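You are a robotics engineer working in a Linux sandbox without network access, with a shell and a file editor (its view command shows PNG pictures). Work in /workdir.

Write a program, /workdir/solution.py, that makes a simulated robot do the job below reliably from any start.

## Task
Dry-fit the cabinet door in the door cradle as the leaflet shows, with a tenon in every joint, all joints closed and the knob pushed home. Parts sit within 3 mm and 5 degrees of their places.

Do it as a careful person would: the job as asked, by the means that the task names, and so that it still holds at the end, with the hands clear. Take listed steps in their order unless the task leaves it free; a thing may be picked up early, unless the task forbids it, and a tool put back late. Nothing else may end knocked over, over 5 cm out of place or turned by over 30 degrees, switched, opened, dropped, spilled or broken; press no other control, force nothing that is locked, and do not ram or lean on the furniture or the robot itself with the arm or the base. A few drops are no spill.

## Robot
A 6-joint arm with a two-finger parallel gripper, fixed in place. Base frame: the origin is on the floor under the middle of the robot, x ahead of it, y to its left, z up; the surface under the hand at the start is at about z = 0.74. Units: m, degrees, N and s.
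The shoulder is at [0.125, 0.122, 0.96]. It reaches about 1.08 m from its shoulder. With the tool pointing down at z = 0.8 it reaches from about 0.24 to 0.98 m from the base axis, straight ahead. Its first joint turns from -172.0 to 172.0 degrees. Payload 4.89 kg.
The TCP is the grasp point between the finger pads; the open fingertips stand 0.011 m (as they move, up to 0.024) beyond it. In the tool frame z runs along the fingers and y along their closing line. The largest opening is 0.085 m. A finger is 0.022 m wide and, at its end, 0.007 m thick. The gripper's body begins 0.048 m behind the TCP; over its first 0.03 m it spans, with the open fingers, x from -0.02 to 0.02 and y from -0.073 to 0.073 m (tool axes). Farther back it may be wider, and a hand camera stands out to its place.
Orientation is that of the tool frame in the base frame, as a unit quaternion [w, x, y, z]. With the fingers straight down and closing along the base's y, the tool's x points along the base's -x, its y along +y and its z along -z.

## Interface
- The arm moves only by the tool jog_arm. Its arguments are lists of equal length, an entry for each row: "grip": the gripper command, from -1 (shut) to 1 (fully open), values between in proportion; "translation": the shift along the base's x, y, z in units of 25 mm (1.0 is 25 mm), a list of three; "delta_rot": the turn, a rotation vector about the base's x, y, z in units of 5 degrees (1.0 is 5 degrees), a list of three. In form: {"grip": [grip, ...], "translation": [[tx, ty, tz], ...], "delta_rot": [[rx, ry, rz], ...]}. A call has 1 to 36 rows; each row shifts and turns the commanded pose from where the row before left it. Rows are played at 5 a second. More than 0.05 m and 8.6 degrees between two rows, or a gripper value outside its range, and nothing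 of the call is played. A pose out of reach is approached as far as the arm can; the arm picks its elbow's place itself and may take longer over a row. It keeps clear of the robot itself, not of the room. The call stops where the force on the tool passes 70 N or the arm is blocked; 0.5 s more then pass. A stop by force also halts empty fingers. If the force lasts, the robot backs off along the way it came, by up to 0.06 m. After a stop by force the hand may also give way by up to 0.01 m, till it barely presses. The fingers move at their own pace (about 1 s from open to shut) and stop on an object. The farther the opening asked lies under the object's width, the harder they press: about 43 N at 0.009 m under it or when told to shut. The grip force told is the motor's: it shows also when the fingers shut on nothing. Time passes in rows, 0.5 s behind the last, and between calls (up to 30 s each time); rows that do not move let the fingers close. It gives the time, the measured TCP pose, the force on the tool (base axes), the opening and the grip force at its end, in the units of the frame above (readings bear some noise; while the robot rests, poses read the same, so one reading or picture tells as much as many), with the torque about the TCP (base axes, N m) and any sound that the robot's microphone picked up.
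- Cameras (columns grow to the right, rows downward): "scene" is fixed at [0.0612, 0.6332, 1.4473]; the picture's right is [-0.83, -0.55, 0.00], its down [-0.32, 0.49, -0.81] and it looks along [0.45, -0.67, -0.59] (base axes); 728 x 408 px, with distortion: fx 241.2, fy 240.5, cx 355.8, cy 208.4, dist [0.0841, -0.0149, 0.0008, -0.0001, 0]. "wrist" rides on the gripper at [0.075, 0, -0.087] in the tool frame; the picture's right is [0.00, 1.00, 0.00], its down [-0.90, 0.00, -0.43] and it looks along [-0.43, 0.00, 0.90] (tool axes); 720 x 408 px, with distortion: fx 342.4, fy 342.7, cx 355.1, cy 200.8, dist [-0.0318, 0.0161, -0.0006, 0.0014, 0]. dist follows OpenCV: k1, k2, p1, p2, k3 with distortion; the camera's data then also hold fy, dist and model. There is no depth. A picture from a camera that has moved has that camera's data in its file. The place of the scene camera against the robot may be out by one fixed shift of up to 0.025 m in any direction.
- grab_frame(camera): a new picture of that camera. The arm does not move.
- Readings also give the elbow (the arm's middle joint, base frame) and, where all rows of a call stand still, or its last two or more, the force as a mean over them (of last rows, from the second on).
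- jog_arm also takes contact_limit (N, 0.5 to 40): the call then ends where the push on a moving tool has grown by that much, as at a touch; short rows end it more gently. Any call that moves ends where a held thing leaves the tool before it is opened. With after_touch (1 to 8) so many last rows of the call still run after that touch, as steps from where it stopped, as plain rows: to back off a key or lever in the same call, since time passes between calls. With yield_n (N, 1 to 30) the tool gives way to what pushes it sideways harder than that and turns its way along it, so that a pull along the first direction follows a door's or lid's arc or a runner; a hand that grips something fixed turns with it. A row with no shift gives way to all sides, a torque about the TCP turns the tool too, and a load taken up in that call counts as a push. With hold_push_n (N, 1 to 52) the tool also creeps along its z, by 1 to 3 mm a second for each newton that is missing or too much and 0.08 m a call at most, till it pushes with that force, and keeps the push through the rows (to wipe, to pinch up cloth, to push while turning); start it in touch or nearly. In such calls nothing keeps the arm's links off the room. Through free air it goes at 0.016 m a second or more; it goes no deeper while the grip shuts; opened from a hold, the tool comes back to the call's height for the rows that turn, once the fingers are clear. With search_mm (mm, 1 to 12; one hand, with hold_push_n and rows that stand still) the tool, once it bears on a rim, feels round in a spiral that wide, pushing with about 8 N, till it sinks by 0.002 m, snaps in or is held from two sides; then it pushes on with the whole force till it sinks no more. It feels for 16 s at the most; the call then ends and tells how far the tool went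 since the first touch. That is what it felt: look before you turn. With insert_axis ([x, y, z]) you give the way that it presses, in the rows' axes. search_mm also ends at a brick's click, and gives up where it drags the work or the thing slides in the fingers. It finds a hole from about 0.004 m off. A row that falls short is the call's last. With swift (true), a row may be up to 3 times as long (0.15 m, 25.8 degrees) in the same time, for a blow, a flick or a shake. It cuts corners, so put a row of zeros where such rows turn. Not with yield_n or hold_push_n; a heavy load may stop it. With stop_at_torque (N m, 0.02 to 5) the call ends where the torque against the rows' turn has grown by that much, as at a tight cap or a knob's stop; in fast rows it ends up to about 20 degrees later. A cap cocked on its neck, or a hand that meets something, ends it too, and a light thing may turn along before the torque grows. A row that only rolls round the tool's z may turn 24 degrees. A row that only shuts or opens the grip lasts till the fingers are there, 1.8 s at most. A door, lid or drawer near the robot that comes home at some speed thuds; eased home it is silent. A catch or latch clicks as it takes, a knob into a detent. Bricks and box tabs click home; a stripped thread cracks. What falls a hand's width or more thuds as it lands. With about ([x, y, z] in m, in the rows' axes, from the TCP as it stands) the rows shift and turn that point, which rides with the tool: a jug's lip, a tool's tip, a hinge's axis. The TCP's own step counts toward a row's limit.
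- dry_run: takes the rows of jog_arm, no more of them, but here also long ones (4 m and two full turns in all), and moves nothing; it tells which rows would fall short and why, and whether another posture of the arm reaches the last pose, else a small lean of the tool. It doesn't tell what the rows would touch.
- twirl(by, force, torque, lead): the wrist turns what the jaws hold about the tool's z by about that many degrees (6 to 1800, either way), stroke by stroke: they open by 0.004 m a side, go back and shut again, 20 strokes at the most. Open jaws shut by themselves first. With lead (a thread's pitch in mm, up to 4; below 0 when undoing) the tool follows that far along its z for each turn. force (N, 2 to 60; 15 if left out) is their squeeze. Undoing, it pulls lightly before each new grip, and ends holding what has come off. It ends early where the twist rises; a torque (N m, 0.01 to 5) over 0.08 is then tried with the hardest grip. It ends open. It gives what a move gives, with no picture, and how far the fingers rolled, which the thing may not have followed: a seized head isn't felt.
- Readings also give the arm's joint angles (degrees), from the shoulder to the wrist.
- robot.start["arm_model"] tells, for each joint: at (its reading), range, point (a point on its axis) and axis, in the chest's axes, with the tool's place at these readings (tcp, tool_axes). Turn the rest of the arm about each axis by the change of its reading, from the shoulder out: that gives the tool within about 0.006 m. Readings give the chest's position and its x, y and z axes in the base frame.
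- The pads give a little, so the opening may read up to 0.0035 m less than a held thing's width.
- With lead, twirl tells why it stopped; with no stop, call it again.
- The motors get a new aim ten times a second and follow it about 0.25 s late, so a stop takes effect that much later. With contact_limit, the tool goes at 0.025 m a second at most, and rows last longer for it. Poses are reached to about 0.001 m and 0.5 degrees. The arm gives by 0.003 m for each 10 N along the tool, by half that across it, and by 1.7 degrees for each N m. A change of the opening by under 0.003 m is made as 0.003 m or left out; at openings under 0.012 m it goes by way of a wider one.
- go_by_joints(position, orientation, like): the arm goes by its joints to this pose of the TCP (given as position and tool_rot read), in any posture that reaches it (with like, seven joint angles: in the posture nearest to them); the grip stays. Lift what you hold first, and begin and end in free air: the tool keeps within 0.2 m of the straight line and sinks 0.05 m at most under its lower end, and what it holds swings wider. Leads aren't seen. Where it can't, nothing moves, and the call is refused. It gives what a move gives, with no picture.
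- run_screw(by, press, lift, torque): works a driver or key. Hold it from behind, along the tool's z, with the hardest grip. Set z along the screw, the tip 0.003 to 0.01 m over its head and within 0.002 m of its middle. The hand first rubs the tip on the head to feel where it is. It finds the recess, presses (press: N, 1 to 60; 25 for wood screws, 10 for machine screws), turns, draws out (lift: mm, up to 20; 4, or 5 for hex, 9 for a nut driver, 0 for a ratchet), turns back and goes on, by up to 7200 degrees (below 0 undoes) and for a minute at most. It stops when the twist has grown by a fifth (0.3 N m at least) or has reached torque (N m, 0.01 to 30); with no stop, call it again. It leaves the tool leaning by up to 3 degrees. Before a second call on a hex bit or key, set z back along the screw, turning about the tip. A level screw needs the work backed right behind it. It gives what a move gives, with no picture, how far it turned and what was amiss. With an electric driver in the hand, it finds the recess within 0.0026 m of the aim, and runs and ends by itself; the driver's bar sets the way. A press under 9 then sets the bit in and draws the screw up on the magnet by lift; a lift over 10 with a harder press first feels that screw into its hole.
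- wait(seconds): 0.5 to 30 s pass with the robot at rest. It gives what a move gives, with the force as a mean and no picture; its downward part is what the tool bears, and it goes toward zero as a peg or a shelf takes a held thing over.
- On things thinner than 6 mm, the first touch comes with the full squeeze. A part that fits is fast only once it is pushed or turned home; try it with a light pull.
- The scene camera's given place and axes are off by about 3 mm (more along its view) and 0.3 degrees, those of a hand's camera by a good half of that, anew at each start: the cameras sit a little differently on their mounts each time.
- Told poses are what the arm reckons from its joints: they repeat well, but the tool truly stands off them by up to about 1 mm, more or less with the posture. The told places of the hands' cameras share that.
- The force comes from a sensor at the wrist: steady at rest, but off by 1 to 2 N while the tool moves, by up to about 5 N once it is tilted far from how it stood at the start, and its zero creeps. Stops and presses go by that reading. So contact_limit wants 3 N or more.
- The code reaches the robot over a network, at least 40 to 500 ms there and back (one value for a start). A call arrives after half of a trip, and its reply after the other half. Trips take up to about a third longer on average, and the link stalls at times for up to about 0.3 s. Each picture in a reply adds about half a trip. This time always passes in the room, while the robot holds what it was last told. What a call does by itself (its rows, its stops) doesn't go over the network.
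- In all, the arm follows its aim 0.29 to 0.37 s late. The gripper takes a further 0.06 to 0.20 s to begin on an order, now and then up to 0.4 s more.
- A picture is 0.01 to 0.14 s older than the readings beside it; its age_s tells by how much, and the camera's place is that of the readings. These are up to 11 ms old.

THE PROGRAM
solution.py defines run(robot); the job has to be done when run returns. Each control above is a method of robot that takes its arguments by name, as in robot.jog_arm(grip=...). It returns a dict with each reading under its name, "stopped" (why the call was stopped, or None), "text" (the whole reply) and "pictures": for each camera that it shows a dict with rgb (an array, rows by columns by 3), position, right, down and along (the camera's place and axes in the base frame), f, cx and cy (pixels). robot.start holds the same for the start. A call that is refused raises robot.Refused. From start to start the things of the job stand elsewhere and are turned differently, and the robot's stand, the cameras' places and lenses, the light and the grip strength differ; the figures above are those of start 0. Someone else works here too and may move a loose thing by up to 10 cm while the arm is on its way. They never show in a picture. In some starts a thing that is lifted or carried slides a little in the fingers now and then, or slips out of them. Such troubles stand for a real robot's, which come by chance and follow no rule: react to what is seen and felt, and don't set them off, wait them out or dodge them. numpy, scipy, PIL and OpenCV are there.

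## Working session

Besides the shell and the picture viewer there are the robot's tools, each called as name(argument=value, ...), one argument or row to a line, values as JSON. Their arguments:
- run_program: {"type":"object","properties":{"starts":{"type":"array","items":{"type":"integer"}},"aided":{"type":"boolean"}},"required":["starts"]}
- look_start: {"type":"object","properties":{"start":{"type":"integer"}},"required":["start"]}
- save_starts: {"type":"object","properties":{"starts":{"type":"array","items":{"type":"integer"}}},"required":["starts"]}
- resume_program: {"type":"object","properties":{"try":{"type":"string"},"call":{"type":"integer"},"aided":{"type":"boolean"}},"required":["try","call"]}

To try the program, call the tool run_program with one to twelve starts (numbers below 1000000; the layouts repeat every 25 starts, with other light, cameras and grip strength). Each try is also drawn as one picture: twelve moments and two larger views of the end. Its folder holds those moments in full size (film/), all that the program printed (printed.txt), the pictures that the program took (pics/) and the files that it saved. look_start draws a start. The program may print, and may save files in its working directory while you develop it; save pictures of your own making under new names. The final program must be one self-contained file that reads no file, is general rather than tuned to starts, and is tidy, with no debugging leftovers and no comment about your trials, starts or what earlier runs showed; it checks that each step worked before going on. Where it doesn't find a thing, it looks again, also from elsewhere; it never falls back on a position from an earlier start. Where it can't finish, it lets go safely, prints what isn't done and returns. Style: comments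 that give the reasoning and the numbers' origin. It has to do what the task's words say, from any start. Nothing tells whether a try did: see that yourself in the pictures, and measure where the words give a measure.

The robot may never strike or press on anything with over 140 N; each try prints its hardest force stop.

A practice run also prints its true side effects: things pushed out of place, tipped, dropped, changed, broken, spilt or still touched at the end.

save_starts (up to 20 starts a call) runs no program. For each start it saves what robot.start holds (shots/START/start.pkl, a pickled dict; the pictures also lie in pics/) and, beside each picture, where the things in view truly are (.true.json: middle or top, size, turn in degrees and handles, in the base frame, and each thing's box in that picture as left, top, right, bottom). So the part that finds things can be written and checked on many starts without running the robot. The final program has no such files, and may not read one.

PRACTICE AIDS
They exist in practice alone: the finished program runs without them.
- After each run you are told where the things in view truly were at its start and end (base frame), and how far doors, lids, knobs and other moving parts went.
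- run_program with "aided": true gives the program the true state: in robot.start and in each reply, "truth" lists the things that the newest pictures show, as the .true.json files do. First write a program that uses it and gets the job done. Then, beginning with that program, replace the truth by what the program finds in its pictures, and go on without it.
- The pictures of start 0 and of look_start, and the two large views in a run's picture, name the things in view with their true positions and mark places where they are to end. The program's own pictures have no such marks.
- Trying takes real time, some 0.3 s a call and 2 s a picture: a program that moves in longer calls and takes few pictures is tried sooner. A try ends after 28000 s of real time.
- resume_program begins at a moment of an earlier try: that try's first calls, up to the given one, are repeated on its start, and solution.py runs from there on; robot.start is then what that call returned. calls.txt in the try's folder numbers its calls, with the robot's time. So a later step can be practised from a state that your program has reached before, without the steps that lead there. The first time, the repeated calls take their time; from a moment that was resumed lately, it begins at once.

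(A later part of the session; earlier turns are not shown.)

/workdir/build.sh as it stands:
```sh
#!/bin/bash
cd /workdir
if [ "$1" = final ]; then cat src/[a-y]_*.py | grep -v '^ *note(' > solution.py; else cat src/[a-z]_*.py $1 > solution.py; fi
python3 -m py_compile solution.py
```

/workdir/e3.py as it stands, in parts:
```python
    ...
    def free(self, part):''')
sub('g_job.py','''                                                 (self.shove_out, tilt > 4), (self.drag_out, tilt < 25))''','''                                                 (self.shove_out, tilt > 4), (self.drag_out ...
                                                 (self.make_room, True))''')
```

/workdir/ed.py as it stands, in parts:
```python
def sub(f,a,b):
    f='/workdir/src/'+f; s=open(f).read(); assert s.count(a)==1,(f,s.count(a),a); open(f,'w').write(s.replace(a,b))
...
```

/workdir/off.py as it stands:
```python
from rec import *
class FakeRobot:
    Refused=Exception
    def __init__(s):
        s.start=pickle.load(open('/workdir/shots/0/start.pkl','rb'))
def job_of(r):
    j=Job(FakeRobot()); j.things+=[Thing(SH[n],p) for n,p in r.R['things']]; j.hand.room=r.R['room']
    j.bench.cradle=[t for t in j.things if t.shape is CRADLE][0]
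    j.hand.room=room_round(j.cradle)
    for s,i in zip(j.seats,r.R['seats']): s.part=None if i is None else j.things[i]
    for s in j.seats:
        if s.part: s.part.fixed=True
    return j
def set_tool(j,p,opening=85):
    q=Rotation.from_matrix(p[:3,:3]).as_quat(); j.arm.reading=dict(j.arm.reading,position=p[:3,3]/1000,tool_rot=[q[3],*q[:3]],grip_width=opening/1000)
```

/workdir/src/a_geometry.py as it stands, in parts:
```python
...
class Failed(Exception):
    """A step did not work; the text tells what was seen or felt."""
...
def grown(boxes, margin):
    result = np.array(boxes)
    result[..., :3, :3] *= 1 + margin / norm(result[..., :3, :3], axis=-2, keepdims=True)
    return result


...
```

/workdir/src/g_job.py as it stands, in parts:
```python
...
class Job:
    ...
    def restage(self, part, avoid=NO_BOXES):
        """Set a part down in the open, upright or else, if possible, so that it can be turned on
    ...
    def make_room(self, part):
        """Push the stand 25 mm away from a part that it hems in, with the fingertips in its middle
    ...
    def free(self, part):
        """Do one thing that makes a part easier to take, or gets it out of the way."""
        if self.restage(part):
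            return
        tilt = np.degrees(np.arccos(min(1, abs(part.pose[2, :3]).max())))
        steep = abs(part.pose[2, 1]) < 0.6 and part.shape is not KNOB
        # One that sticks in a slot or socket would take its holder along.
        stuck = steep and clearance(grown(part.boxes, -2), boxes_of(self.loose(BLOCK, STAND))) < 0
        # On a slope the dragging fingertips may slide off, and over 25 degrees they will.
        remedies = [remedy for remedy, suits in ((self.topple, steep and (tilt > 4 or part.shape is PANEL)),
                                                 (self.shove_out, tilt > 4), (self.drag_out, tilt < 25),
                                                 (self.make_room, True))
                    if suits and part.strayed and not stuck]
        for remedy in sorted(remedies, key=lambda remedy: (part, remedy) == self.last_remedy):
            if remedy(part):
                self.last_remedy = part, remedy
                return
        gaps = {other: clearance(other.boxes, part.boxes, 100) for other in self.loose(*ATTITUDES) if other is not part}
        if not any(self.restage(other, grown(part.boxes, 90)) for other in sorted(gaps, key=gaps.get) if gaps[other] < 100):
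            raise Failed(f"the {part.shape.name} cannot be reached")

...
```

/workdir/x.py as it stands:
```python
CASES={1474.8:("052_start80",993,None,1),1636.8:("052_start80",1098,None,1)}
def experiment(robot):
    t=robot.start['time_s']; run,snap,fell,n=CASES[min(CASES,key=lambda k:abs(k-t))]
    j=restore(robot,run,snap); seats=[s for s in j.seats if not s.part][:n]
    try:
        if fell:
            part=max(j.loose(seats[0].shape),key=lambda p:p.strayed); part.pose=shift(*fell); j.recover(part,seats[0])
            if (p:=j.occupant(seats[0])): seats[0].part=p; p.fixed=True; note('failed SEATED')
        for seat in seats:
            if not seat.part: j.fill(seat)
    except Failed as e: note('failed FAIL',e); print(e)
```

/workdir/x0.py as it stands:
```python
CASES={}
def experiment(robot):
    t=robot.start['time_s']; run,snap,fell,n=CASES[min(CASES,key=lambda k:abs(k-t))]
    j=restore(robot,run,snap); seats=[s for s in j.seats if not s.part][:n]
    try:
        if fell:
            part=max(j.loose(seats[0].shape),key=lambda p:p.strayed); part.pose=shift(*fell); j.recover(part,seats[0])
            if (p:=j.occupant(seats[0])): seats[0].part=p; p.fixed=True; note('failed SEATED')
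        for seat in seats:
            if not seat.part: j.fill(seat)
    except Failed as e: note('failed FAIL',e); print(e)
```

```bash
cd /workdir; cat src/f_hand.py
```

```text
# ---------------------------------------------------------------------------------------------
# Handling: getting about without touching, and taking, carrying and letting go of parts
# ---------------------------------------------------------------------------------------------

OVER_LOOSE_PARTS = TABLE + 155  # a panel in the stand, the tallest of them, ends 132 mm up
ROOMY = 25.0                    # the gap kept on the way, where there is that much room
SEEN = 0.42                     # a thing that is there agrees by 0.55 to 0.9, others by under 0.35
BORE_SEEN = 0.06                # a bore differs from the wood by 0.1 to 0.7, mere grain by under 0.04


class Blocked(Failed):
    """The arm does not get to a pose."""


class Lost(Failed):
    """A part is not where it was last seen."""

    def __init__(self, part):
        super().__init__(f"the {part.shape.name} is not where it was seen")
        self.part = part


class Grasp:
    """A way to hold a part: the tool's pose in the part's frame, and the width between the pads."""

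    def __init__(self, tool, width, pads, back, cost, for_fitting, play=10):
        self.tool, self.width, self.cost = tool, width, cost
        self.pads = pads                # the middle of their hold, in the tool frame
        self.back = shift(z=-back)      # the step along its axis that takes the tool clear of the part
        self.for_fitting = for_fitting  # whether the part can go into the door held like this
        self.opening = min(WIDEST, width + 2 * play)  # with which the fingers come and go
        self.start = tool               # where the tool comes to the resting part ...
        self.raised = UPRIGHT           # ... and how it moves that part before the fingers shut
        self.stopover = None            # (grasp, pose) with which the part is first stood on the table

    def levering(self, top, sense, bite):
        """This hold for a panel that lies flat, and so is wider than the fingers open: they come
        aslant over an edge that overhangs, and the lower one tips the panel up about its far edge.
        That loses some 13 mm of the bite, so a deep one is worth more here."""
        tipped = turn(*sense * 38 * np.cross(top, Y))
        grasp = Grasp(self.tool, self.width, self.pads, 8 - self.back[2, 3], self.cost + 50 / (bite - 13),
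                      self.for_fitting, 11 + bite / 4.5)
        grasp.start = about(apply(self.tool, self.pads), tipped) @ self.tool
        grasp.raised = about(-top * PANEL.half, tipped)
        return grasp

    def boxes(self):
        """The open hand, and the pads as they stand when shut, which is a little farther out."""
        return np.concatenate([hand_boxes(self.opening), finger_boxes(self.width)[[0, 5]]])


def knob_grasps():
    """By the rim of its head.  For fitting, the tool leans to the camera's side so that the peg
    stays in view.  When the knob stands on its head, only a corner of the pads gets at the rim;
    in a tight place it is taken by the peg."""
    head, peg = (KNOB_HEAD, 27.6), (-16 * Z, 9.1)
    holds = [(*head, pitch, 0, past) for pitch in (*range(20, 181, 10), -50, -70, -90) for past in (8, 5)]
    holds += [(*head, 130, 7, 4), (*head, -130, -7, 4), (*peg, 180, 0, 7), (*peg, 160, 0, 4), (*peg, -160, 0, 4)]
    return [Grasp(turned @ shift(*middle) @ turn(y=-pitch) @ DOWN @ shift(aside, 0, past - fingertip(width)), width,
                  np.array([-aside, 0, fingertip(width) - past]), past + 18, (8 - past) / 3 + (pitch == 20), 0 < pitch < 75)
            for middle, width, pitch, aside, past in holds for turned in KNOB.symmetries]


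@functools.cache
def grasps(shape):
    """The ways to hold a part.  The pads lie flat on two faces and come over a third, the top;
    the tool may lean about their closing line.  `bite` is how far under the top they reach."""
    if shape is KNOB:
        return knob_grasps()
    options = []
    for closing, top in itertools.product((X, -X, Y, -Y, Z, -Z), repeat=2):
        frame = np.eye(4)
        frame[:3, :3] = np.c_[np.cross(closing, top), closing, top]
        length, width, height = 2 * abs(frame[:3, :3].T @ shape.half)
        if closing @ top or width > WIDEST - 12:
            continue
        # The whole pad is to bear where it can; a tenon stands out of its joint by only 19.5 mm.
        full = min(height - 1, 17 if shape is TENON else 36 if height < 50 else 45)
        offsets = (35, 70) if length > 200 else (length / 2 - 12,) if length > 36 else ()
        cells = np.mgrid[-10.5:11, 0:1, -35.5:0].reshape(3, -1).T + fingertip(width) * Z
        for bite, pitch in itertools.product((full, 0.7 * full, 0.45 * full), np.arange(-52.5, 53, 7.5)):
            leaning = turn(y=pitch) @ DOWN
            pad = apply(leaning, cells)
            rise = height / 2 - bite + 0.5 - pad[:, 2].min()
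            under = pad[:, 2] + rise < height / 2
            for offset in (0, *offsets, *np.negative(offsets)):
                aside = offset - pad[under, 0].mean()
                touching = under & (abs(pad[:, 0] + aside) < length / 2)
                if touching.sum() > 45:  # square mm
                    cost = abs(offset) / 25 + 300 / touching.sum() + 2 * (1 - bite / full) + 2 * (closing[1] == 0)
                    options += [Grasp(frame @ shift(aside, 0, rise) @ leaning, width, cells[touching].mean(0),
                                      bite / np.cos(np.radians(pitch)) + 6, cost + extra, closing[1] and top[2], play)
                                for play, extra in ((10, 0), (3.5, 4))]
                    if shape is PANEL:
                        options += [options[-2].levering(top, sense, bite) for sense in (-1, 1)]
    return options


class Hand:
    """The arm among the things: it knows where they are and what it holds."""

    def __init__(self, robot):
        self.arm = Arm(robot)
        self.things = []
        self.room = np.array([TABLE_TOP])  # and the wall, once the cradle shows where that is
        self.held = None
        self.grasp = None
        self.in_tool = None  # the held part's pose in the tool frame
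        self.source = None   # its pose where it was taken

    # ----- Getting about

    def obstacles(self, without=()):
        return np.concatenate([self.room, boxes_of(self.things, [self.held, *without])])

    def load(self):
        """The boxes that move with the tool."""
        boxes = hand_boxes(round(max(self.arm.opening, self.arm.asked)))
        return np.concatenate([boxes, self.in_tool @ self.held.shape.boxes]) if self.held else boxes

    @staticmethod
    def gap(tools, load, obstacles):
        """The least gap over these poses of the tool; -inf if the arm cannot take one of them."""
        postures = [Posture(tool) for tool in tools]
        if not all(posture.possible for posture in postures):
            return -np.inf
        boxes = [tool @ load for tool in tools] + [posture.boxes() for posture in postures]
        return clearance(np.concatenate(boxes), obstacles)

    def routes(self, start, goal, load):
        """Lists of corners from start to goal, the lowest first.  Long ways lead over the height
        of all loose parts, since one of them may have been moved since it was seen."""
        if norm(goal[:2, 3] - start[:2, 3]) < 130 and norm(rotation_between(start, goal)) < 25:
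            yield [goal]
        hang = max(end[2, 3] - corners(end @ load)[:, 2].min() for end in (start, goal))
        for height in OVER_LOOSE_PARTS + hang + np.arange(0, 240, 30):
            raised = [shift(z=max(0, height - end[2, 3])) @ end for end in (start, goal)]
            over = [within_reach(end) for end in raised]
            yield [*over, goal]
            inner = [shift(*unit((SHOULDER - end[:3, 3]) * (1, 1, 0)) * 90) @ end for end in over]
            yield [over[0], *inner, over[1], goal]
            # A hand that leans can often rise straight only if it rights itself on the way.
            yield [*(within_reach(nudged(end, np.r_[0, 0, 0, righting(-end[:3, 2])])) for end in raised), goal]

    def travel(self, goal):
        """Go to a pose of the tool by the first route that is no tighter than its own two ends."""
        start, load, obstacles = self.arm.tool, self.load(), self.obstacles()
        at_ends = np.maximum(0, [self.gap([end], load, obstacles) for end in (start, goal)]) - 1
        best, best_lack = None, np.inf
        for route in self.routes(start, goal, load):
            legs = [sweep(a, b) for a, b in zip([start, *route], route)
                    if norm(a[:3, 3] - b[:3, 3]) + norm(rotation_between(a, b)) > 0.01]
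            path = [start, *itertools.chain(*legs)]
            path = [between(a, b, share) for a, b in zip(path, path[1:]) for share in (0.5, 1)]
            lack = 0
            for tool in path:
                # Away from either end the gap should open up, and it must do so a little.
                away = norm(tool[:3, 3] - [start[:3, 3], goal[:3, 3]], axis=1)
                wanted, needed = min(ROOMY, *at_ends + away / 8), min(3, *at_ends + away / 40)
                gap = self.gap([tool], load, obstacles)
                lack = max(lack, np.inf if gap < needed else wanted - gap)
                if lack >= best_lack:
                    break
            if lack < best_lack:
                best, best_lack = legs, lack
            if best_lack == 0:
                break
        if best is None:
            raise Blocked("there is no clear way for the arm")
        for leg in best:
            if not self.arm.follow(leg):
                raise Blocked(f"the arm was stopped on its way ({self.arm.reading['stopped']})")

    def open_to(self, opening):
        """Set the empty fingers, after rising till nothing stands between or beside them."""
        tool, obstacles = self.arm.tool, self.obstacles()
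        if abs(opening - self.arm.opening) > 2:
            swept = np.concatenate([hand_boxes(round(width)) for width in np.linspace(self.arm.opening, opening, 5)])
            if rise := next((z for z in range(0, 200, 10) if clearance(shift(z=z) @ tool @ swept, obstacles) > 4), 0):
                self.travel(within_reach(shift(z=rise) @ tool))
        self.arm.grip(opening)

    def settle(self, goal, points, tolerance):
        """Correct the tool till these points (tool frame) are where the goal pose has them.

        The arm lands some 0.4 mm off, differently for every aim; so it takes part of the error
        at a time, and stops at the first landing that is good enough.
        """
        self.arm.follow([goal])
        for attempt in range(7):
            errors = apply(goal, points) - apply(self.arm.tool, points)
            if norm(errors * (1, 1, 0.5), axis=1).max() < tolerance * (1 + attempt / 6):
                break
            twist = rotation_between(self.arm.tool, goal)
            twist *= 0.7 * (norm(twist) > 0.12)  # less than that is the reading's rounding
            lever = apply(self.arm.tool, points).mean(0) - self.arm.tool[:3, 3]
            self.arm.play([np.r_[0.7 * errors.mean(0) - np.cross(np.radians(twist), lever), twist]])

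    # ----- Looking

    def look(self):
        view = self.arm.look()
        if self.held:
            self.held.pose = view.tool @ self.in_tool
            view.held, view.held_boxes = self.held, grown(self.held.boxes, 1)
        return view

    @staticmethod
    def viewpoint(spot, attitude, height, aside, inset):
        """The tool, turned as `attitude`, with its camera `height` over a spot and as nearly above
        it as leaves the spot in the picture's upper half, `inset` degrees or more from the rim."""
        lean = np.degrees(np.arctan2(attitude[2, 0], -attitude[2, 2]))
        angle = np.radians(np.clip(lean + 4, inset - 5, 26))  # the rim is 5 degrees off the tool's axis
        ray = attitude[:3, :3] @ (-np.sin(angle), 0, np.cos(angle))
        tool = attitude.copy()
        tool[:3, 3] = spot + ray * height / ray[2] + attitude[:3, :3] @ (aside * Y - CAMERA[:3, 3])
        return within_reach(tool)

    def look_at(self, spots, attitude, height, asides=(-35, 35), inset=12):
        """Views of each spot from two sides, each from as low as leaves the hand in free air."""
        views = []
        for spot in spots:
            asides = asides[::-1]
            for aside in asides:
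                tools = (self.viewpoint(spot, attitude, height + rise, aside, inset) for rise in range(0, 180, 20))
                tool = next((tool for tool in tools if self.gap([tool], self.load(), self.obstacles()) > 14), None)
                if tool is not None:
                    with contextlib.suppress(Blocked):
                        self.travel(tool)
                        views.append(self.look())
        return views

    def look_at_part(self, part, attitude, height):
        """Views of a part's top; a stile tells where it is lengthwise only at its ends."""
        rise = min(corners(part.boxes)[:, 2].max() - part.place[2], 62)
        ends = (-135, 135) if part.shape.half[0] > 100 else (0,)
        views = self.look_at([apply(part.pose, x * X) + rise * Z for x in ends], attitude, height)
        return views or [self.look()]

    def is_gone(self, thing, views):
        """Whether these views should show a movable thing and do not.  One that has shifted
        by just a few mm is followed."""
        others, trial = [t for t in self.things if t is not thing], Thing(thing.shape, thing.pose)
        if thing.fixed or len(scores := support(trial, views, others)[0]) < 60:
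            return False
        seen = fit(trial, views, others, resting_spread(trial, 1.5))
        if seen > max(SEEN, scores.mean() + 0.15) and abs(corners(trial.boxes - thing.boxes)).max() > 2.5:
            note("shifted", thing.shape.name, trial.place - thing.place, scores.mean(), seen)
            thing.pose = trial.pose
        return seen < SEEN - 0.1

    # ----- Taking and letting go

    def rate(self, grasp, tool, approach, obstacles):
        """The cost of a grasp with the tool at this pose, which the part comes to or leaves by `approach`."""
        tools = [tool, tool @ grasp.back, shift(*approach) @ tool]
        gap = self.gap(tools, grasp.boxes, obstacles)
        if gap < 0.7:
            return np.inf
        return max(0, 12 - gap) / 2.5 + 4 * abs(tool[2, 1]) + max(Posture(tool).strain for tool in tools)

    def rate_taking(self, grasp, shape, pose, obstacles):
        start, raised = pose @ grasp.start, pose @ grasp.raised
        if clearance(grasp.start @ hand_boxes(grasp.opening), shape.boxes) < 2.5:
            return np.inf
        return self.rate(grasp, start, (raised @ grasp.tool - start)[:3, 3] + 20 * Z, obstacles)

    def plan(self, part, goals, approach, for_fitting, start=None, after=None):
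        """The cheapest (cost, grasp, goal) to take a part, where it is or at the pose `start`, and
        to bring it to one of the goal poses.  `after` is a grasp from which the fingers come to this."""
        def leaning(tools, poses):
            leans = np.degrees(np.arccos(np.clip(-np.array(tools)[:, :3, 2] @ np.array(poses)[:, 2, :3].T, -1, 1)))
            return np.where(leans < 68, (leans / 35) ** 2, np.inf)

        start, obstacles = part.pose if start is None else start, self.obstacles([part])
        lies_flat = abs(start[2, 1]) > 0.85
        options = [grasp for grasp in grasps(part.shape)
                   if (grasp.for_fitting or not for_fitting) and (lies_flat or grasp.raised is UPRIGHT)
                   and (not after or grasp.tool[:3, 1] @ after.tool[:3, 1] > 0.5)]
        least = (np.array([[grasp.cost] for grasp in options]) + leaning([grasp.start for grasp in options], [start])
                 + leaning([grasp.tool for grasp in options], goals))
        best, taking = (np.inf, None, None), {}
        for i, j in zip(*np.unravel_index(least.argsort(axis=None), least.shape)):
            if least[i, j] >= best[0]:
                break
            grasp, tool = options[i], goals[j] @ options[i].tool
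            if i not in taking:
                taking[i] = self.rate_taking(grasp, part.shape, start, obstacles)
            if least[i, j] + taking[i] < best[0]:
                swing = abs(Posture(tool).roll - Posture(start @ grasp.start).roll)
                cost = least[i, j] + taking[i] + self.rate(grasp, tool, approach, obstacles) + swing / 200
                if cost < best[0]:
                    best = cost, grasp, goals[j]
        return best

    def take(self, part, grasp):
        """Look at the part once more from close by, take it and lift it clear."""
        if grasp.stopover:
            first, pose = grasp.stopover
            self.take(part, first)
            self.square_up(pose, grasp)
            return
        arm = self.arm
        self.open_to(grasp.opening)
        views = self.look_at_part(part, part.pose @ grasp.start, 150)
        fit(part, views, self.things, resting_spread(part, 2))
        if likelihood(part, views, self.things) < SEEN - 0.05:
            raise Lost(part)
        for neighbour in self.things:
            if self.is_gone(neighbour, views):
                raise Lost(neighbour)
        self.travel(within_reach(part.pose @ grasp.start @ grasp.back @ shift(z=-10)))
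        views.append(self.look())
        fit(part, views, self.things, resting_spread(part, 0.4), search=False)
        if agreement(part, views[-1:], self.things) < SEEN - 0.1:
            raise Lost(part)

        tool = part.pose @ grasp.start
        self.settle(tool @ grasp.back, [grasp.pads], 0.6)
        hovering = arm.tool[:3, 3]
        reached = arm.move_by(tool[:3, 3] - hovering, pace=4, contact_limit=6)
        reached = reached or norm(arm.tool[:3, 3] - tool[:3, 3]) < 2
        if reached and grasp.raised is not UPRIGHT:
            part.pose = part.pose @ grasp.raised
            tool = part.pose @ grasp.tool
            reached = arm.move_by(tool[:3, 3] - arm.tool[:3, 3], pace=3, contact_limit=6)
            hovering = (tool @ grasp.back)[:3, 3]
        before = arm.tool
        if reached:
            arm.grip(0)
        note("grip", arm.opening, grasp.width, before[:3, 3] - tool[:3, 3])
        if abs(arm.opening - grasp.width) > 2.5:
            arm.grip(grasp.opening)
            arm.move_by(hovering - arm.tool[:3, 3])
            raise Lost(part)
        arm.holding = arm.opening

        # The pads bring the part into their middle and square to them; they leave the rest as it was.
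        error = inv(before) @ tool
        pitch = rotation_between(UPRIGHT, error)[1]
        self.in_tool = shift(error[0, 3], 0, error[2, 3]) @ turn(y=pitch) @ inv(grasp.tool)
        self.held, self.grasp, self.source = part, grasp, before @ self.in_tool
        others = self.obstacles()
        lift = next((z for z in range(22, 150, 10) if clearance(shift(z=z) @ part.boxes, others) > 1), 22)
        arm.move_by(lift * Z, pace=8)

    def check_hold(self):
        """Measure the part in the fingers, where it may have slid and turned."""
        part, view = self.held, self.look()
        expected, pads, closing = part.pose, apply(view.tool, self.grasp.pads), view.tool[:3, 1]
        # Held by its ridged narrow sides, a tenon can roll between the pads.
        roll = 8 if part.shape is TENON and self.grasp.width > 20 else 0.2

        def trial(slide, shifts, pitch, sway):
            part.pose = shift(*slide) @ expected
            spread = freedom(view.tool, shifts, (max(roll, sway), pitch, roll), pads - part.place)
            return fit(part, [view], self.things, spread), part.pose

        score, pose = trial(0 * Z, (0.5, 0.4, 0.5), 0.3, 0)
        # It slides along the pads, downhill as they stood at some time since it was taken.
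        now, then = (unit((up @ closing) * closing - up) for up in (Z, expected[:3, :3] @ self.source[2, :3]))
        ways = unit(np.linspace(now, then, 1 + round(3 * norm(then - now))))
        # A panel that has slid out to the very fingertips can sway between them.
        depth = -int(self.grasp.back[2, 3])
        slid = max((trial(drop * way, (1.5, 0.4, 2), 2.5, 3 * (part.shape is PANEL and depth - drop < 28))
                    for way in ways for drop in range(-4, depth + 5, 4)), key=lambda result: result[0])
        part.pose = slid[1] if slid[0] > max(score + 0.08, SEEN) else pose
        note("hold", score, slid[0], (inv(view.tool) @ part.pose - self.in_tool)[:3, 3], rotation_between(self.in_tool, inv(view.tool) @ part.pose))
        self.in_tool = inv(view.tool) @ part.pose

    def square_up(self, pose, grasp):
        """Seen edge-on, a panel hardly shows how it has turned in the fingers.  So it is stood on
        the table at about this pose, they part to let it settle, and they move on to this grasp.
        That leaves only its shift along its foot, which its corners show."""
        arm, part = self.arm, self.held

        def trial(along):
            part.pose = pose @ shift(along)
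            seen = fit(part, views, self.things, freedom(pose, (2, 0.4, 0.3), (0.2, 0.3, 0.2)))
            return seen + weakest_agreement(part, views, self.things), part.pose

        self.travel(shift(z=45) @ pose @ inv(self.in_tool))
        arm.move_by(-55 * Z, pace=2.5, contact_limit=3)
        note("stood", arm.tool[:3, 3] - (pose @ inv(self.in_tool))[:3, 3], arm.force)
        for _ in range(3):
            arm.grip(grasp.width + 8)
            self.glide(pose @ grasp.tool)
            arm.grip(0)
            arm.holding, self.grasp, self.in_tool = grasp.width, grasp, inv(arm.tool) @ pose
            views, aimed = [self.look()], pose
            _, pose = max(map(trial, range(-28, 29, 4)), key=lambda result: result[0])
            note("square", arm.opening, (inv(aimed) @ pose)[:3, 3], rotation_between(aimed, pose), _)
            if norm((pose - aimed)[:3, 3]) < 4:
                break
        self.in_tool, self.source = inv(views[0].tool) @ pose, pose
        arm.move_by(22 * Z, pace=8)

    def glide(self, tool):
        """Go gently to this pose of the tool; tell whether nothing was touched on the way."""
        start = self.arm.tool
        return self.arm.follow([between(start, tool, share) for share in np.linspace(0.1, 1, 10)], contact_limit=5)

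    def lower(self, tool):
        """Bring the held part down to this pose of the tool, or back up if it touches on the way."""
        height = self.arm.tool[2, 3]
        if self.glide(tool):
            return True
        self.arm.move_by((height - self.arm.tool[2, 3]) * Z, pace=8)
        return False

    def feel_down(self, steps, limit):
        """Go down step by step; tell whether the part came to bear with over `limit` N."""
        arm = self.arm
        arm.move_by(0 * Z, rest=5)
        free = arm.force
        for step in steps:
            arm.move_by(-step * Z, pace=2, rest=5)
            note("probe", arm.tool[:3, 3], arm.force - free)
            if (arm.force - free)[2] > limit:
                return True
        return False

    def put_down(self, pose):
        """Set the held part down at this pose, gently enough that it does not turn in the fingers.
        Where it bears much too early, as on the rim of a slot, it is lifted and aimed a little aside."""
        for aside in (0, 1.5, -1.5, 3, -3, 0):
            self.travel(shift(z=40) @ pose @ inv(self.in_tool))
            self.check_hold()
            tool = shift(*aside * pose[:2, 1], 3) @ pose @ inv(self.in_tool)
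            afloat = self.glide(tool)
            if self.arm.tool[2, 3] < tool[2, 3] + 8:
                break
        if afloat and not self.feel_down([1.5] + [0.8] * 20, 1.5 + 2 * (self.held.shape.half.max() > 100)):
            raise Failed(f"nothing was felt under the {self.held.shape.name}")
        self.let_go()

    def drag(self, tool, path):
        """Slide a lying part along level steps under the shut fingers, which start at `tool`.
        The pads grip wood (0.7) better than the bench does (0.5); 5 N make the part's weight count little."""
        arm = self.arm
        self.open_to(0)
        self.travel(shift(z=25) @ tool)
        arm.move_by(-35 * Z, pace=2, contact_limit=3)
        arm.play([np.zeros(6)] * 8 + [np.r_[step / 4, 0, 0, 0] for step in path for _ in range(4)],
                 hold_push_n=5, insert_axis=[0, 0, -1])
        arm.move_by(40 * Z, pace=8)

    def shove(self, tool, offset):
        """Come down to this pose with shut fingers and push gently along a level line."""
        arm = self.arm
        self.open_to(0)
        self.travel(shift(z=60) @ tool)
        if arm.move_by(-60 * Z, pace=5, contact_limit=4):
            arm.move_by(offset, pace=5, contact_limit=8)
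            arm.move_by(-10 * unit(offset))
        arm.move_by(60 * Z, pace=8)

    def drop_load(self):
        """Note that the part is out of the hand, at about the pose that it last had there."""
        part, self.held = self.held, None
        part.pose = self.arm.tool @ self.in_tool
        return part

    def let_go(self):
        part = self.drop_load()
        self.arm.grip(self.grasp.opening)
        self.arm.move_by(self.arm.tool[:3, :3] @ self.grasp.back[:3, 3], pace=8)
        return part
```

```bash
cd /workdir; cat src/e_arm.py src/z_debug.py fr.py inj2.py; cat logs.py
```

```text
# ---------------------------------------------------------------------------------------------
# The arm: its reach, its paths and the calls that move it
# ---------------------------------------------------------------------------------------------

# From robot.start["arm_model"].
SHOULDER = np.array([60.0, 0.0, 960.0])
UPPER_ARM, FOREARM, WRIST_OFFSET, WRIST_LINK, WRIST_TO_TCP = 425.0, 392.0, 134.0, 100.0, 242.0
FULL_STRETCH = UPPER_ARM + FOREARM - 3
WIDEST = 85.0


class Posture:
    """How the arm stands for a pose of the tool, with the elbow up as it is at the start."""

    def __init__(self, tool):
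        pointing = tool[:3, 2]
        self.wrist = tool[:3, 3] - WRIST_TO_TCP * pointing
        x, y, _ = self.wrist - SHOULDER
        swing = np.arctan2(y, x) - np.arcsin(WRIST_OFFSET / max(np.hypot(x, y), WRIST_OFFSET))
        self.across = np.array([-np.sin(swing), np.cos(swing), 0])
        self.link = unit(np.cross(pointing, self.across))
        self.forearm_end = self.wrist - WRIST_LINK * self.link - WRIST_OFFSET * self.across
        self.stretch = norm(self.forearm_end - SHOULDER)
        self.roll = np.degrees(np.arctan2(self.link @ tool[:3, 1], -self.link @ tool[:3, 0]))

        out = np.cross(self.across, Z)
        chord = unit(self.forearm_end - SHOULDER)
        along = min(UPPER_ARM, (self.stretch + (UPPER_ARM ** 2 - FOREARM ** 2) / self.stretch) / 2)
        self.elbow = (SHOULDER + along * chord
                      + np.sqrt(UPPER_ARM ** 2 - along ** 2) * np.cross(chord, self.across))
        forearm = self.forearm_end - self.elbow
        bend = np.degrees(np.arctan2(forearm @ out, forearm[2]) % (2 * np.pi)
                          - np.arctan2(self.link @ out, self.link[2])) + 90
        # The joints' ranges with some room to spare; near the last limit two axes fall in line.
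        self.possible = (250 < self.stretch < FULL_STRETCH and abs(self.roll) < 168
                         and 0 < bend % 360 < 245 and abs(pointing @ self.across) < 0.88)
        # Near a limit there is no room left for corrections.
        self.strain = (max(0, self.stretch - 790, 310 - self.stretch) / 12 + max(0, abs(self.roll) - 156) / 2
                       + 20 * max(0, abs(pointing @ self.across) - 0.7) + 20 * (self.stretch > FULL_STRETCH - 3))

    def boxes(self):
        """The forearm and the three wrist housings, all about 85 mm thick."""
        knuckle = self.forearm_end + WRIST_OFFSET * self.across
        pointing = np.cross(self.across, self.link)
        return np.array([rod(self.elbow, self.forearm_end, self.across, 50, 45, 40),
                         rod(self.forearm_end, knuckle, self.link, 42, 42, 55),
                         rod(knuckle, self.wrist, pointing, 48, 48, 50)])


def within_reach(tool):
    """The pose drawn in towards the base till the arm has 5 mm of its length to spare."""
    while (excess := Posture(tool).stretch + 5 - FULL_STRETCH) > 0:
        inward = unit((SHOULDER - tool[:3, 3]) * (1, 1, 0))
        tool = shift(*inward * (excess + 0.5)) @ tool
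    return tool


def sweep(start, goal):
    """Poses, a row apart, from start to goal; the last joint turns straight to its new angle,
    so it stays in its range even where that is the long way round."""
    rolls = Posture(start).roll, Posture(goal).roll
    angle = max(norm(rotation_between(start, goal)), abs(rolls[1] - rolls[0]))
    rows = int(max(norm(goal[:3, 3] - start[:3, 3]) / 32, angle / 5.5)) + 1
    poses = []
    for share in np.arange(1, rows) / rows:
        blend = start + share * (goal - start)
        pointing = unit(blend[:3, 2])
        side = unit(np.cross(pointing, (1, 0.5, 0.6)))
        pose = shift(*blend[:3, 3])
        pose[:3, :3] = np.c_[side, np.cross(pointing, side), pointing]
        pose = within_reach(pose)
        poses.append(pose @ turn(z=rolls[0] + share * (rolls[1] - rolls[0]) - Posture(pose).roll))
    return poses + [goal]


class Slipped(Failed):
    """The held part has left the fingers."""


class Arm:
    """The robot's controls, in mm and degrees."""

    def __init__(self, robot):
        self.robot = robot
        self.reading = robot.start
        self.lens = Lens(robot.start["pictures"]["wrist"])
        self.asked = WIDEST  # the opening last asked for
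        self.holding = None  # the opening at which the fingers stopped on a part

    @property
    def tool(self):
        w, x, y, z = self.reading["tool_rot"]
        pose = shift(*1000 * np.array(self.reading["position"]))
        pose[:3, :3] = Rotation.from_quat([x, y, z, w]).as_matrix()
        return pose

    @property
    def opening(self):
        return 1000 * self.reading["grip_width"]

    @property
    def force(self):
        """The force on the tool (N); after still rows it is their mean."""
        return np.array(self.reading.get("mean force", self.reading["wrist_force"]))

    def play(self, steps, **options):
        """Play rows of (shift, turn); tell whether all of them were played."""
        steps = np.array(steps, float)
        for rows in np.array_split(steps, len(steps) // 37 + 1):
            self.reading = self.robot.jog_arm(
                grip=[2 * self.asked / WIDEST - 1] * len(rows), translation=(rows[:, :3] / 25).tolist(),
                delta_rot=(rows[:, 3:] / 5).tolist(), **options)
            if self.holding is not None and self.opening < self.holding - 3.5:
                self.holding = None
                raise Slipped("the part left the fingers")
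            if self.reading["stopped"] or "out of reach" in self.reading["text"]:
                return False
        return True

    def follow(self, poses, **options):
        steps = []
        for a, b in zip([self.tool, *poses], poses):
            step = np.r_[b[:3, 3] - a[:3, 3], rotation_between(a, b)]
            rows = int(max(norm(step[:3]) / 48, norm(step[3:]) / 8.3)) + 1  # a row's limits
            steps += [step / rows] * rows
        return self.play(steps, **options)

    def move_by(self, offset, pace=20.0, rest=0, **options):
        """Shift the tool in rows of at most `pace` mm, then stand still for `rest` rows."""
        rows = int(norm(offset) / pace) + 1
        return self.play([np.r_[offset, 0, 0, 0] / rows] * rows + [np.zeros(6)] * rest, **options)

    def grip(self, opening):
        """Open or shut the fingers, and wait till they stand."""
        if opening > 0:
            self.holding = None
        self.asked = opening
        for _ in range(4):
            before = self.opening
            self.play([np.zeros(6)])
            if abs(self.opening - opening) < 2 or abs(self.opening - before) < 0.3:
                break

    def look(self):
        self.play([np.zeros(6)])  # the arm comes to rest, and the reading is as new as the picture
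        picture = self.robot.grab_frame(camera="wrist")["pictures"]["wrist"]
        return View(self.lens, picture, self.tool[:3, 3], self.opening)



# ---- development only
import pickle as _pk, traceback as _tb, time as _time
_LOG=[]; _REC=[]; _VIEWS=[]; _JOB=[]
def _f(a):
    if isinstance(a,(float,np.floating)): return '%.2f'%a
    if isinstance(a,np.ndarray): return '['+' '.join('%.2f'%v for v in a.ravel())+']'
    return str(a)
def note(*a): _LOG.append('%d %s'%(_N[0],' '.join(map(_f,a))))
_N=[0]
import copy as _copy, resource as _res
def _light(v):
    c=_copy.copy(v); c.image=None; return c
_look=Arm.look
def _lk(self):
    v=_look(self); v.id=len(_VIEWS); v.call=_N[0]; _VIEWS.append(_light(v)); return v
Arm.look=_lk
_hl=Hand.look
def _hlk(self):
    v=_hl(self); _VIEWS[-1].held_boxes=v.held_boxes; return v
Hand.look=_hlk
_fit=fit
def fit(thing,views,things,spread,*a,**k):
    before=thing.pose; r=_fit(thing,views,things,spread,*a,**k)
    _REC.append(dict(name=thing.shape.name,before=before,after=thing.pose,views=[v.id for v in views],things=[(t.shape.name,t.pose) for t in things if t is not thing and t is not views[-1].held],held=thing is views[-1].held,spread=spread,score=r,call=_N[0],mount=views[0].lens.mount,by=_tb.extract_stack()[-2].name))
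    return r
class _Count:
    def __init__(s,r): s._r=r; s.start=r.start; s.Refused=r.Refused; s.truth=[]
    def __getattr__(s,n):
        def f(**k):
            r=getattr(s._r,n)(**k); _N[0]+=1
            if n=='grab_frame': s.truth.append(r.get('truth'))
            if r.get('stopped') and 'as much as was asked' not in r['stopped']: note('STOP',r['stopped'][:200])
            for l in r['text'].split('\n'):
                if 'heard' in l or 'out of reach' in l: note('TEXT',l[:160])
            return r
        return f
_init=Job.__init__
def _ini(self,robot): _init(self,robot); _JOB.append(self)
Job.__init__=_ini
_SNAPS=[]
def _snap(j): return dict(call=_N[0],strayed=[t.strayed for t in j.things],things=[(t.shape.name,t.pose) for t in j.things],seats=[j.things.index(s.part) if s.part else None for s in j.seats],mount=j.arm.lens.mount,room=j.hand.room)
_adv=Job.advance
def _fl(self,seat): _SNAPS.append(_snap(self)); return _adv(self,seat)
Job.advance=_fl
def restore(robot,run,call):
    import glob
    R=_pk.load(open(glob.glob('/workdir/runs/*'+run)[0]+'/rec.pkl','rb')); S=[s for s in R.get('snaps',[]) if s['call']==call]; S=S[0] if S else R
    _N[0]=call
    robot.start=dict(robot.wait(seconds=0.5),pictures=robot.grab_frame(camera='wrist')['pictures'])
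    SH={s.name:s for s in (PLAIN_STILE,BORED_STILE,END_RAIL,TWIN_RAIL,TENON,PANEL,KNOB,CRADLE,BLOCK,STAND,LEAFLET)}
    robot.truth.clear()
    j=Job(robot); j.things+=[Thing(SH[n],p) for n,p in S['things']]; j.hand.room=S['room']; j.arm.lens.mount=S['mount']
    for t,f in zip(j.things,S.get('strayed',[])): t.strayed=f
    j.bench.cradle=[t for t in j.things if t.shape is CRADLE][0]
    j.hand.room=room_round(j.cradle)
    for s,i in zip(j.seats,S['seats']): s.part=None if i is None else j.things[i]
    for s in j.seats:
        if s.part: s.part.fixed=True
    return j
_HUNTS=[]; _bh=Bench.hunt
def _hu(self,shape,views,decoys,spot,scatter):
    p=_bh(self,shape,views,decoys,spot,scatter)
    _HUNTS.append(dict(name=shape.name,views=[v.id for v in views],decoys=[d.pose for d in decoys],spot=spot.copy(),scatter=scatter,things=[(t.shape.name,t.pose) for t in self.things],result=p,call=_N[0])); return p
Bench.hunt=_hu
# injected drops: INJECT(job,seat) gives the share of the first carry at which the fingers open, or None
_ARMED=[None]; _tr=Hand.travel
def _travel(self,goal):
    if not(self.held and _ARMED[0] is not None): return _tr(self,goal)
    share,_ARMED[0]=_ARMED[0],None; legs=[]; arm=self.arm
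    arm.follow=lambda leg: legs.append(leg) or True
    _tr(self,goal); del arm.follow
    path=sum(legs,[]); k=max(1,int(share*len(path))); arm.follow(path[:k])
    arm.holding=None; arm.asked=arm.opening+14; arm.follow((path[k:]+[path[-1]]*3)[:3]); arm.grip(0); note('TEXT injected',share)
    raise Slipped('injected')
Hand.travel=_travel
_fl0=Job.fill
def _fl1(self,seat):
    _ARMED[0]=globals().get('INJECT',lambda j,s:None)(self,seat); return _fl0(self,seat)
Job.fill=_fl1
_run=run
def run(robot):
    t=_time.process_time(); c=_Count(robot)
    try: (globals().get('experiment') or _run)(c)
    except Exception as e: _LOG.append('EXC '+' < '.join('%s:%d'%(f.name,f.lineno) for f in _tb.extract_tb(e.__traceback__)[::-1][:6])+' '+repr(e)); print(_LOG[-1][-300:])
    j=_JOB[-1]
    _pk.dump(dict(hunts=_HUNTS,snaps=_SNAPS,rec=_REC,views=[dict(tool=v.tool,fingers=v.fingers,call=v.call,held=v.held_boxes) for v in _VIEWS],truth=c.truth,things=[(t.shape.name,t.pose) for t in j.things],seats=[j.things.index(s.part) if s.part else None for s in j.seats],mount=j.arm.lens.mount,room=j.hand.room),open('rec.pkl','wb'))
    open('log.txt','w').write('\n'.join(_LOG)+'\n')
    print('cpu',round(_time.process_time()-t),'MB',_res.getrusage(0).ru_maxrss//1024,'seats',sum(s.part is not None for s in j.seats))
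from off import *
import sys
def job_at(r,call):
    S=[s for s in r.R['snaps'] if s['call']==call][0]; R=r.R; r.R=dict(R,**S); j=job_of(r); r.R=R
    for t,f in zip(j.things,S.get('strayed',[])): t.strayed=f
    return j
def mock(j):
    j.hand.take=lambda p,g: (print(' take',p.shape.name,p.place),setattr(j,'_p',p))
    j.hand.put_down=lambda g: (print(' put',g[:3,3]),setattr(j._p,'pose',g))
    j.hand.drag=lambda t,p: print(' drag',t[:3,3],t[:3,2],len(p),p.sum(0))
    j.hand.shove=lambda t,o: print(' shove',t[:3,3],o)
    j.bench.recover=lambda p: (_ for _ in ()).throw(StopIteration())
if __name__=='__main__':
  for a in sys.argv[1:]:
    name,call=a.split(':'); j=job_at(Run(name),int(call)); mock(j)
    for part in [t for t in j.things if t.strayed and t.shape is PANEL]:
        print(a,part.place,part.pose[2,:3])
        for k in range(5):
            t=time.time()
            try: j.free(part)
            except Failed as e: print(e); break
            except Exception as e:
                if 'StopIteration' in repr(e): break
                raise
            finally: print('  t',time.time()-t)
_R=[]
def INJECT(job,seat):
    if not _R: _R.append(np.random.default_rng(int(abs(job.cradle.place[1])*1000)))
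    u,share=_R[0].random(2)
    p={PANEL:0.8}.get(seat.shape,0)
    return 0.1+0.6*share if u<p else None
import sys,glob,re
# compact per-seat summary of logs: python3 logs.py RUNPREFIX [starts]
def nums(l): return [float(x) for x in re.findall(r'-?\d+\.\d+',l)]
for d in sorted(glob.glob(f'/workdir/runs/{sys.argv[1]}_start*'),key=lambda d:int(d.split('start')[1])):
    st=d.split('start')[1]
    if sys.argv[2:] and st not in sys.argv[2:]: continue
    out=[];cur=None
    if not glob.glob(d+'/log.txt'): print(st,'no log'); continue
    for l in open(d+'/log.txt'):
        w=l.split()
        if len(w)<2: continue
        if w[0]=='EXC': out.append('EXC '+l[4:].strip()[:90]+'..'+l.strip()[-90:]); continue
        if not w[0].isdigit(): continue
        k=w[1]; v=nums(l)
        if k=='plan': out.append('|'+''.join(x[0] for x in re.match(r'\d+ plan ([a-z -]+?) (inf|\d)',l).group(1).split())+('!' if 'inf' in w else ''))
        elif k=='hold': out.append('h' if max(map(abs,v[2:5]))<1.2 else 'H(%.0f,%.0f,%.0f)'%(v[2],v[4],v[6]))
        elif k=='down': out.append('d%.0f'%float(w[2]))
        elif k=='peg': out.append('p')
        elif k=='grip' and abs(v[0]-v[1])>2.5: out.append('G(%.0f/%.0f)'%(v[0],v[1]))
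        elif k=='STOP': out.append('SLIP@'+w[0] if 'left the tool' in l else 'STOP@'+w[0])
        elif k=='found': out.append('<found %.0f,%.0f,%.0f up %.1f %.1f %.1f s%.2f @%s>'%(*v,w[0]))
        elif k=='park': out.append('<park c%.0f up %.0f %.0f %.0f>'%(v[0],*v[4:7]))
        elif k in('lost','fell'): out.append('<%s@%s>'%(k,w[0]))
        elif k=='stock':
            if w[2]!='[]': out.append(l.strip())
        elif k=='square': out.append('Q(%.0f s%.2f)'%(v[1],v[-1]))
        elif k=='pinch': out.append('pinch%.1f'%v[0])
        elif k in('drag','failed'): out.append('<'+' '.join(w[1:])[:70]+'@'+w[0]+'>')
    print(st,' '.join(out).replace('h h','hh').replace('h d','hd').replace(' |','|').replace('p p','pp').replace('p p','pp'))
```

```bash
cd /workdir; cat ed.py; cat > e4.py <<'E'
from ed import *
sub('g_job', '''(self.shove_out, tilt > 4), (self.drag_out, tilt < 25),
                                                 (self.make_room, True))''', '''(self.shove_out, tilt > 4), (self.drag_out, tilt < 25))''')
sub('g_job', '''        if not any(self.restage(other, grown(part.boxes, 90)) for other in sorted(gaps, key=gaps.get) if gaps[other] < 100):
            raise Failed(f"the {part.shape.name} cannot be reached")''', '''        near = sorted((other for other in gaps if gaps[other] < 100), key=gaps.get)
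        if any(self.restage(other, grown(part.boxes, 90)) for other in near):
            return
        if stuck or not (part.strayed and self.make_room(part)):
            raise Failed(f"the {part.shape.name} cannot be reached")''')
E
python3 e4.py; ./build.sh; timeout 550 python3 fr.py 055_start103:681 055_start105:624; ls runs | tail -8; grep -n "^68[0-3] \|^62[3-5] \|^57[5-7] " runs/055_start103/calls.txt runs/055_start105/calls.txt | cut -c1-150
```

```text
def sub(f,a,b):
    f='/workdir/src/'+f; s=open(f).read(); assert s.count(a)==1,(f,s.count(a),a); open(f,'w').write(s.replace(a,b))
def cut(f,a,b,new):
    f='/workdir/src/'+f; s=open(f).read(); assert s.count(a)==1,(f,a); i=s.index(a); j=s.index(b,i) if b else len(s); open(f,'w').write(s[:i]+new+s[j:])
055_start103:681 [864.31 180.43 743.5 ] [0.   1.   0.01]
 shove [809.17 285.8  780.68] [-4.64 37.72 -0.  ]
  t 2.7463419437408447
055_start105:624 [776.77 195.47 767.46] [ 0. -1. -0.]
 drag [776.77 195.47 794.15] [ 0.  0. -1.] 16 [ 20.11 149.99  -0.08]
  t 0.7963030338287354
054_start84
054_start85
054_start86
055_start102
055_start103
055_start104
055_start105
055_start106
runs/055_start103/calls.txt:575:575 911.9 s jog_arm
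runs/055_start103/calls.txt:576:576 914.0 s jog_arm
runs/055_start103/calls.txt:577:577 915.5 s jog_arm
runs/055_start103/calls.txt:623:623 989.0 s jog_arm
runs/055_start103/calls.txt:624:624 989.4 s grab_frame
runs/055_start103/calls.txt:625:625 991.1 s jog_arm
runs/055_start103/calls.txt:680:680 1091.0 s jog_arm
runs/055_start103/calls.txt:681:681 1091.4 s grab_frame
runs/055_start103/calls.txt:682:682 1108.9 s jog_arm
runs/055_start103/calls.txt:683:683 1113.5 s jog_arm
runs/055_start105/calls.txt:575:575 887.0 s jog_arm
runs/055_start105/calls.txt:576:576 887.2 s grab_frame
runs/055_start105/calls.txt:577:577 902.1 s jog_arm
runs/055_start105/calls.txt:623:623 995.6 s jog_arm
runs/055_start105/calls.txt:624:624 995.9 s grab_frame
runs/055_start105/calls.txt:625:625 1009.8 s jog_arm
runs/055_start105/calls.txt:680:680 1141.8 s jog_arm
runs/055_start105/calls.txt:681:681 1143.9 s jog_arm
runs/055_start105/calls.txt:682:682 1146.2 s jog_arm
runs/055_start105/calls.txt:683:683 1147.9 s jog_armTraceback (most recent call last):
  File "/workdir/e4.py", line 2, in <module>
    sub('g_job', '''(self.shove_out, tilt > 4), (self.drag_out, tilt < 25),
    ~~~^^^^^^^^^^^^^^^^^^^^^^^^^^^^^^^^^^^^^^^^^^^^^^^^^^^^^^^^^^^^^^^^^^^^
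                                                     (self.make_room, True))''', '''(self.shove_out, tilt > 4), (self.drag_out, tilt < 25))''')
                                                     ^^^^^^^^^^^^^^^^^^^^^^^^^^^^^^^^^^^^^^^^^^^^^^^^^^^^^^^^^^^^^^^^^^^^^^^^^^^^^^^^^^^^^^^^^^
  File "/workdir/ed.py", line 2, in sub
    f='/workdir/src/'+f; s=open(f).read(); assert s.count(a)==1,(f,s.count(a),a); open(f,'w').write(s.replace(a,b))
                           ~~~~^^^
FileNotFoundError: [Errno 2] No such file or directory: '/workdir/src/g_job'
```

```bash
cd /workdir; sed -i "s/'g_job'/'g_job.py'/" e4.py; python3 e4.py; sed 's/^CASES={}/CASES={1091.4:("055_start103",681,None,1),995.9:("055_start105",624,None,1)}/' x0.py > x.py && ./build.sh x.py; python3 logs.py 055 103 105
```

```text
103 |ps hd1|flt SLIP@204 <fell@204> <found 813,-398,768 up 0.0 -1.0 -0.0 s0.68 @242>|flt! <park c0 up 0 0 1> H(1,3,10)|flt hd1|mlt hd0|llt hd-0|fr hd-0|mr hd-0|lr hd-0|fp <fell@639> <found 864,180,744 up 0.0 1.0 0.0 s0.85 @681>|fp! <failed seat)@681>
105 |ps hd0|flt hd0|mlt hd-0|llt hd-0|fr hd-0|mr hd-0|lr hd-0|fp <fell@536> <found 776,180,767 up 0.0 1.0 0.0 s0.75 @576>|fp! <drag panel inf 0 0 0 19 [0.13 170.00 -0.03]@576> <found 777,195,767 up 0.0 -1.0 -0.0 s0.79 @624>|fp! <drag panel inf 0 0 0 17 [20.11 149.99 -0.08]@624> <found 777,196,767 up -0.0 1.0 0.0 s0.76 @672>|fp! <drag panel inf 0 0 0 18 [0.12 160.00 -0.03]@672> <found 777,197,767 up -0.0 1.0 -0.0 s0.74 @720>|fp! <drag panel inf 0 0 0 18 [0.12 160.00 -0.03]@720> <found 777,198,767 up 0.0 1.0 0.0 s0.78 @766>|fp! <drag panel inf 0 0 0 17 [20.11 149.99 -0.08]@766> <found 777,199,767 up 0.0 1.0 0.0 s0.78 @811>|fp! <drag panel inf 0 0 0 18 [0.12 160.00 -0.03]@811> <found 777,200,768 up -0.0 -1.0 0.0 s0.76 @857>|fp! <drag panel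 inf 0 0 0 18 [0.12 160.00 -0.03]@857> <found 777,202,767 up 0.0 1.0 0.0 s0.77 @903>|fp! <drag panel inf 0 0 0 18 [0.12 160.00 -0.03]@903> <found 778,202,767 up 0.0 -1.0 0.0 s0.73 @950>|fp! <drag panel inf 0 0 0 17 [20.11 149.99 -0.08]@950> <found 778,203,767 up 0.0 1.0 -0.0 s0.72 @996>|fp! <drag panel inf 0 0 0 18 [0.12 160.00 -0.03]@996> <found 778,205,767 up 0.0 -1.0 0.0 s0.80 @1042>|fp! <drag panel inf 0 0 0 17 [20.11 149.99 -0.08]@1042> <found 778,206,767 up 0.0 -1.0 0.0 s0.78 @1087>|fp! <drag panel inf 0 0 0 18 [0.12 160.00 -0.03]@1087> <found 778,206,767 up 0.0 -1.0 0.0 s0.77 @1133>|fp! <drag panel inf 0 0 0 18 [0.12 160.00 -0.03]@1133> <found 778,207,767 up -0.0 -1.0 -0.0 s0.79 @1180>|fp! <drag panel inf 0 0 0 18 [0.12 160.00 -0.03]@1180> <found 778,208,767 up -0.0 1.0 -0.0 s0.77 @1226>|fp! <drag panel inf 0 0 0 18 [0.12 160.00 -0.03]@1226> <found 778,208,767 up -0.0 -1.0 -0.0 s0.79 @1272>|fp! <drag panel inf 0 0 0 18 [0.12 160.00 -0.03]@1272> <found 778,210,767 up 0.0 1.0 0.0 s0.78 @1318>|fp! <drag panel inf 0 0 0 18 [0.12 160.00 -0.03]@1318> <found 778,211,767 up 0.0 1.0 0.0 s0.81 @1364>|fp! <drag panel inf 0 0 0 18 [0.12 160.00 -0.03]@1364> <found 779,214,767 up -0.0 1.0 -0.0 s0.77 @1410>|fp! <drag panel inf 0 0 0 18 [0.12 160.00 -0.03]@1410> <found 779,215,767 up -0.0 1.0 -0.0 s0.76 @1456> <failed Traceback (most recent call last):@1456>
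```

resume_program(
  try="055_start103",
  call=681,
  aided=true,
)

```text
start 103: the program ran to its end; ended at 1439 s after 174 calls; force stops 0; side effects: none; picture: runs/056_start103/film.png
truly, at the start (base frame, m): plain door stile middle [0.785, -0.103, 0.762], turned -86.0 degrees; bored door stile middle [0.642, -0.149, 0.762], turned -91.0 degrees; door end rail middle [0.765, 0.369, 0.795], turned -97.0 degrees; beech tenon middle [0.767, -0.369, 0.772], turned -75.0 degrees; beech tenon middle [0.837, -0.417, 0.772], turned -75.0 degrees; twin-grooved rail middle [0.971, 0.379, 0.795], turned -109.0 degrees; beech tenon middle [0.783, -0.431, 0.772], turned -75.0 degrees; beech tenon middle [0.873, -0.341, 0.772], turned -75.0 degrees; door end rail middle [0.679, 0.068, 0.795], turned -9.0 degrees; beech tenon middle [0.82, -0.355, 0.772], turned -75.0 degrees; beech tenon middle [0.89, -0.403, 0.772], turned -75.0 degrees; walnut door panel middle [0.869, 0.293, 0.81], turned -83.0 degrees; walnut door panel middle [0.929, 0.301, 0.81], turned -83.0 degrees; walnut door knob middle [0.723, -0.231, 0.76], turned 120.0 degrees
truly, at the end (base frame, m): plain door stile middle [0.86, -0.049, 0.774], turned -90.0 degrees; bored door stile middle [0.642, -0.149, 0.762], turned -91.0 degrees; door end rail middle [0.86, -0.176, 0.852], turned 90.0 degrees; beech tenon middle [0.837, -0.417, 0.772], turned -76.0 degrees; twin-grooved rail middle [0.859, -0.05, 0.852], turned -90.0 degrees; beech tenon middle [0.873, -0.341, 0.772], turned -75.0 degrees; door end rail middle [0.86, 0.078, 0.852], turned -89.0 degrees; beech tenon middle [0.89, -0.403, 0.772], turned -75.0 degrees; walnut door panel middle [0.86, 0.014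, 0.851], turned -90.0 degrees; walnut door panel middle [0.926, 0.32, 0.81], turned -86.0 degrees; walnut door knob middle [0.723, -0.231, 0.76], turned 120.0 degrees; cabinet door leaflet middle [1.133, 0.053, 0.873], turned -96.0 degrees; tenon block middle [0.799, -0.393, 0.752], turned -75.0 degrees; rail stand middle [0.806, 0.311, 0.752], turned -85.0 degrees
cpu 36 MB 328 seats 8
```

```bash
cd /workdir; python3 logs.py 056; grep -v "probe\|hold\|holder" runs/056_start103/log.txt | cut -c1-170
```

```text
103 |fp! <drag room 0 [-4.64 37.72 -0.00]@683> <found 864,180,743 up -0.0 -1.0 0.0 s0.83 @734>|fp! <drag panel inf 0 0 0 28 [-256.89 -40.06 -1.07]@734> <found 610,141,743 up 0.0 -1.0 0.0 s0.80 @781>|fp Q(-2 s1.41) hd2
683 plan first panel inf None
683 drag room 0 [-4.64 37.72 -0.00]
709 shifted stand [-0.84 0.21 -0.28] 0.34 0.91
709 shifted panel [-0.28 -5.90 0.07] 0.33 0.79
709 hunt 1.29
709 guess [864.30 180.11 742.88] [0.00 1.00 -0.03]
734 hunt 1.47
734 make_out [322.50 39.36]
734 found panel [864.34 180.41 743.43] [-0.00 -1.00 0.01] 0.83
734 plan first panel inf None
734 drag panel inf 0 0 0 28 [-256.89 -40.06 -1.07]
761 hunt 0.98
761 guess [609.29 141.06 743.02] [-0.00 -1.00 -0.00]
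781 hunt 1.03
781 make_out [325.64 383.90]
781 found panel [609.51 141.26 743.42] [0.00 -1.00 0.00] 0.80
781 plan first panel 13.65 [-0.00 -51.00 6.00 0.00]
797 bore at door False
801 TEXT out of reach, approached as far as the arm can: row 5 (row 5: the arm would meet the robot's body; short by 0.0 m and 5.0 degrees)
802 TEXT out of reach, approached as far as the arm can: row 1 (row 1: the arm would meet the robot's body; short by 0.011 m and 5.0 degrees)
814 grip 6.70 6.00 [-0.94 -0.40 -0.45]
819 stood [0.93 -0.30 19.04] [0.20 -1.70 -0.60]
825 square 5.90 [-2.19 0.11 0.06] [0.07 -0.22 -0.03] 1.41
845 down 2.39 [-0.70 1.10 0.80] True
855 check 0.81 [-0.15 0.33 0.75] [-0.07 0.06 0.11]
```

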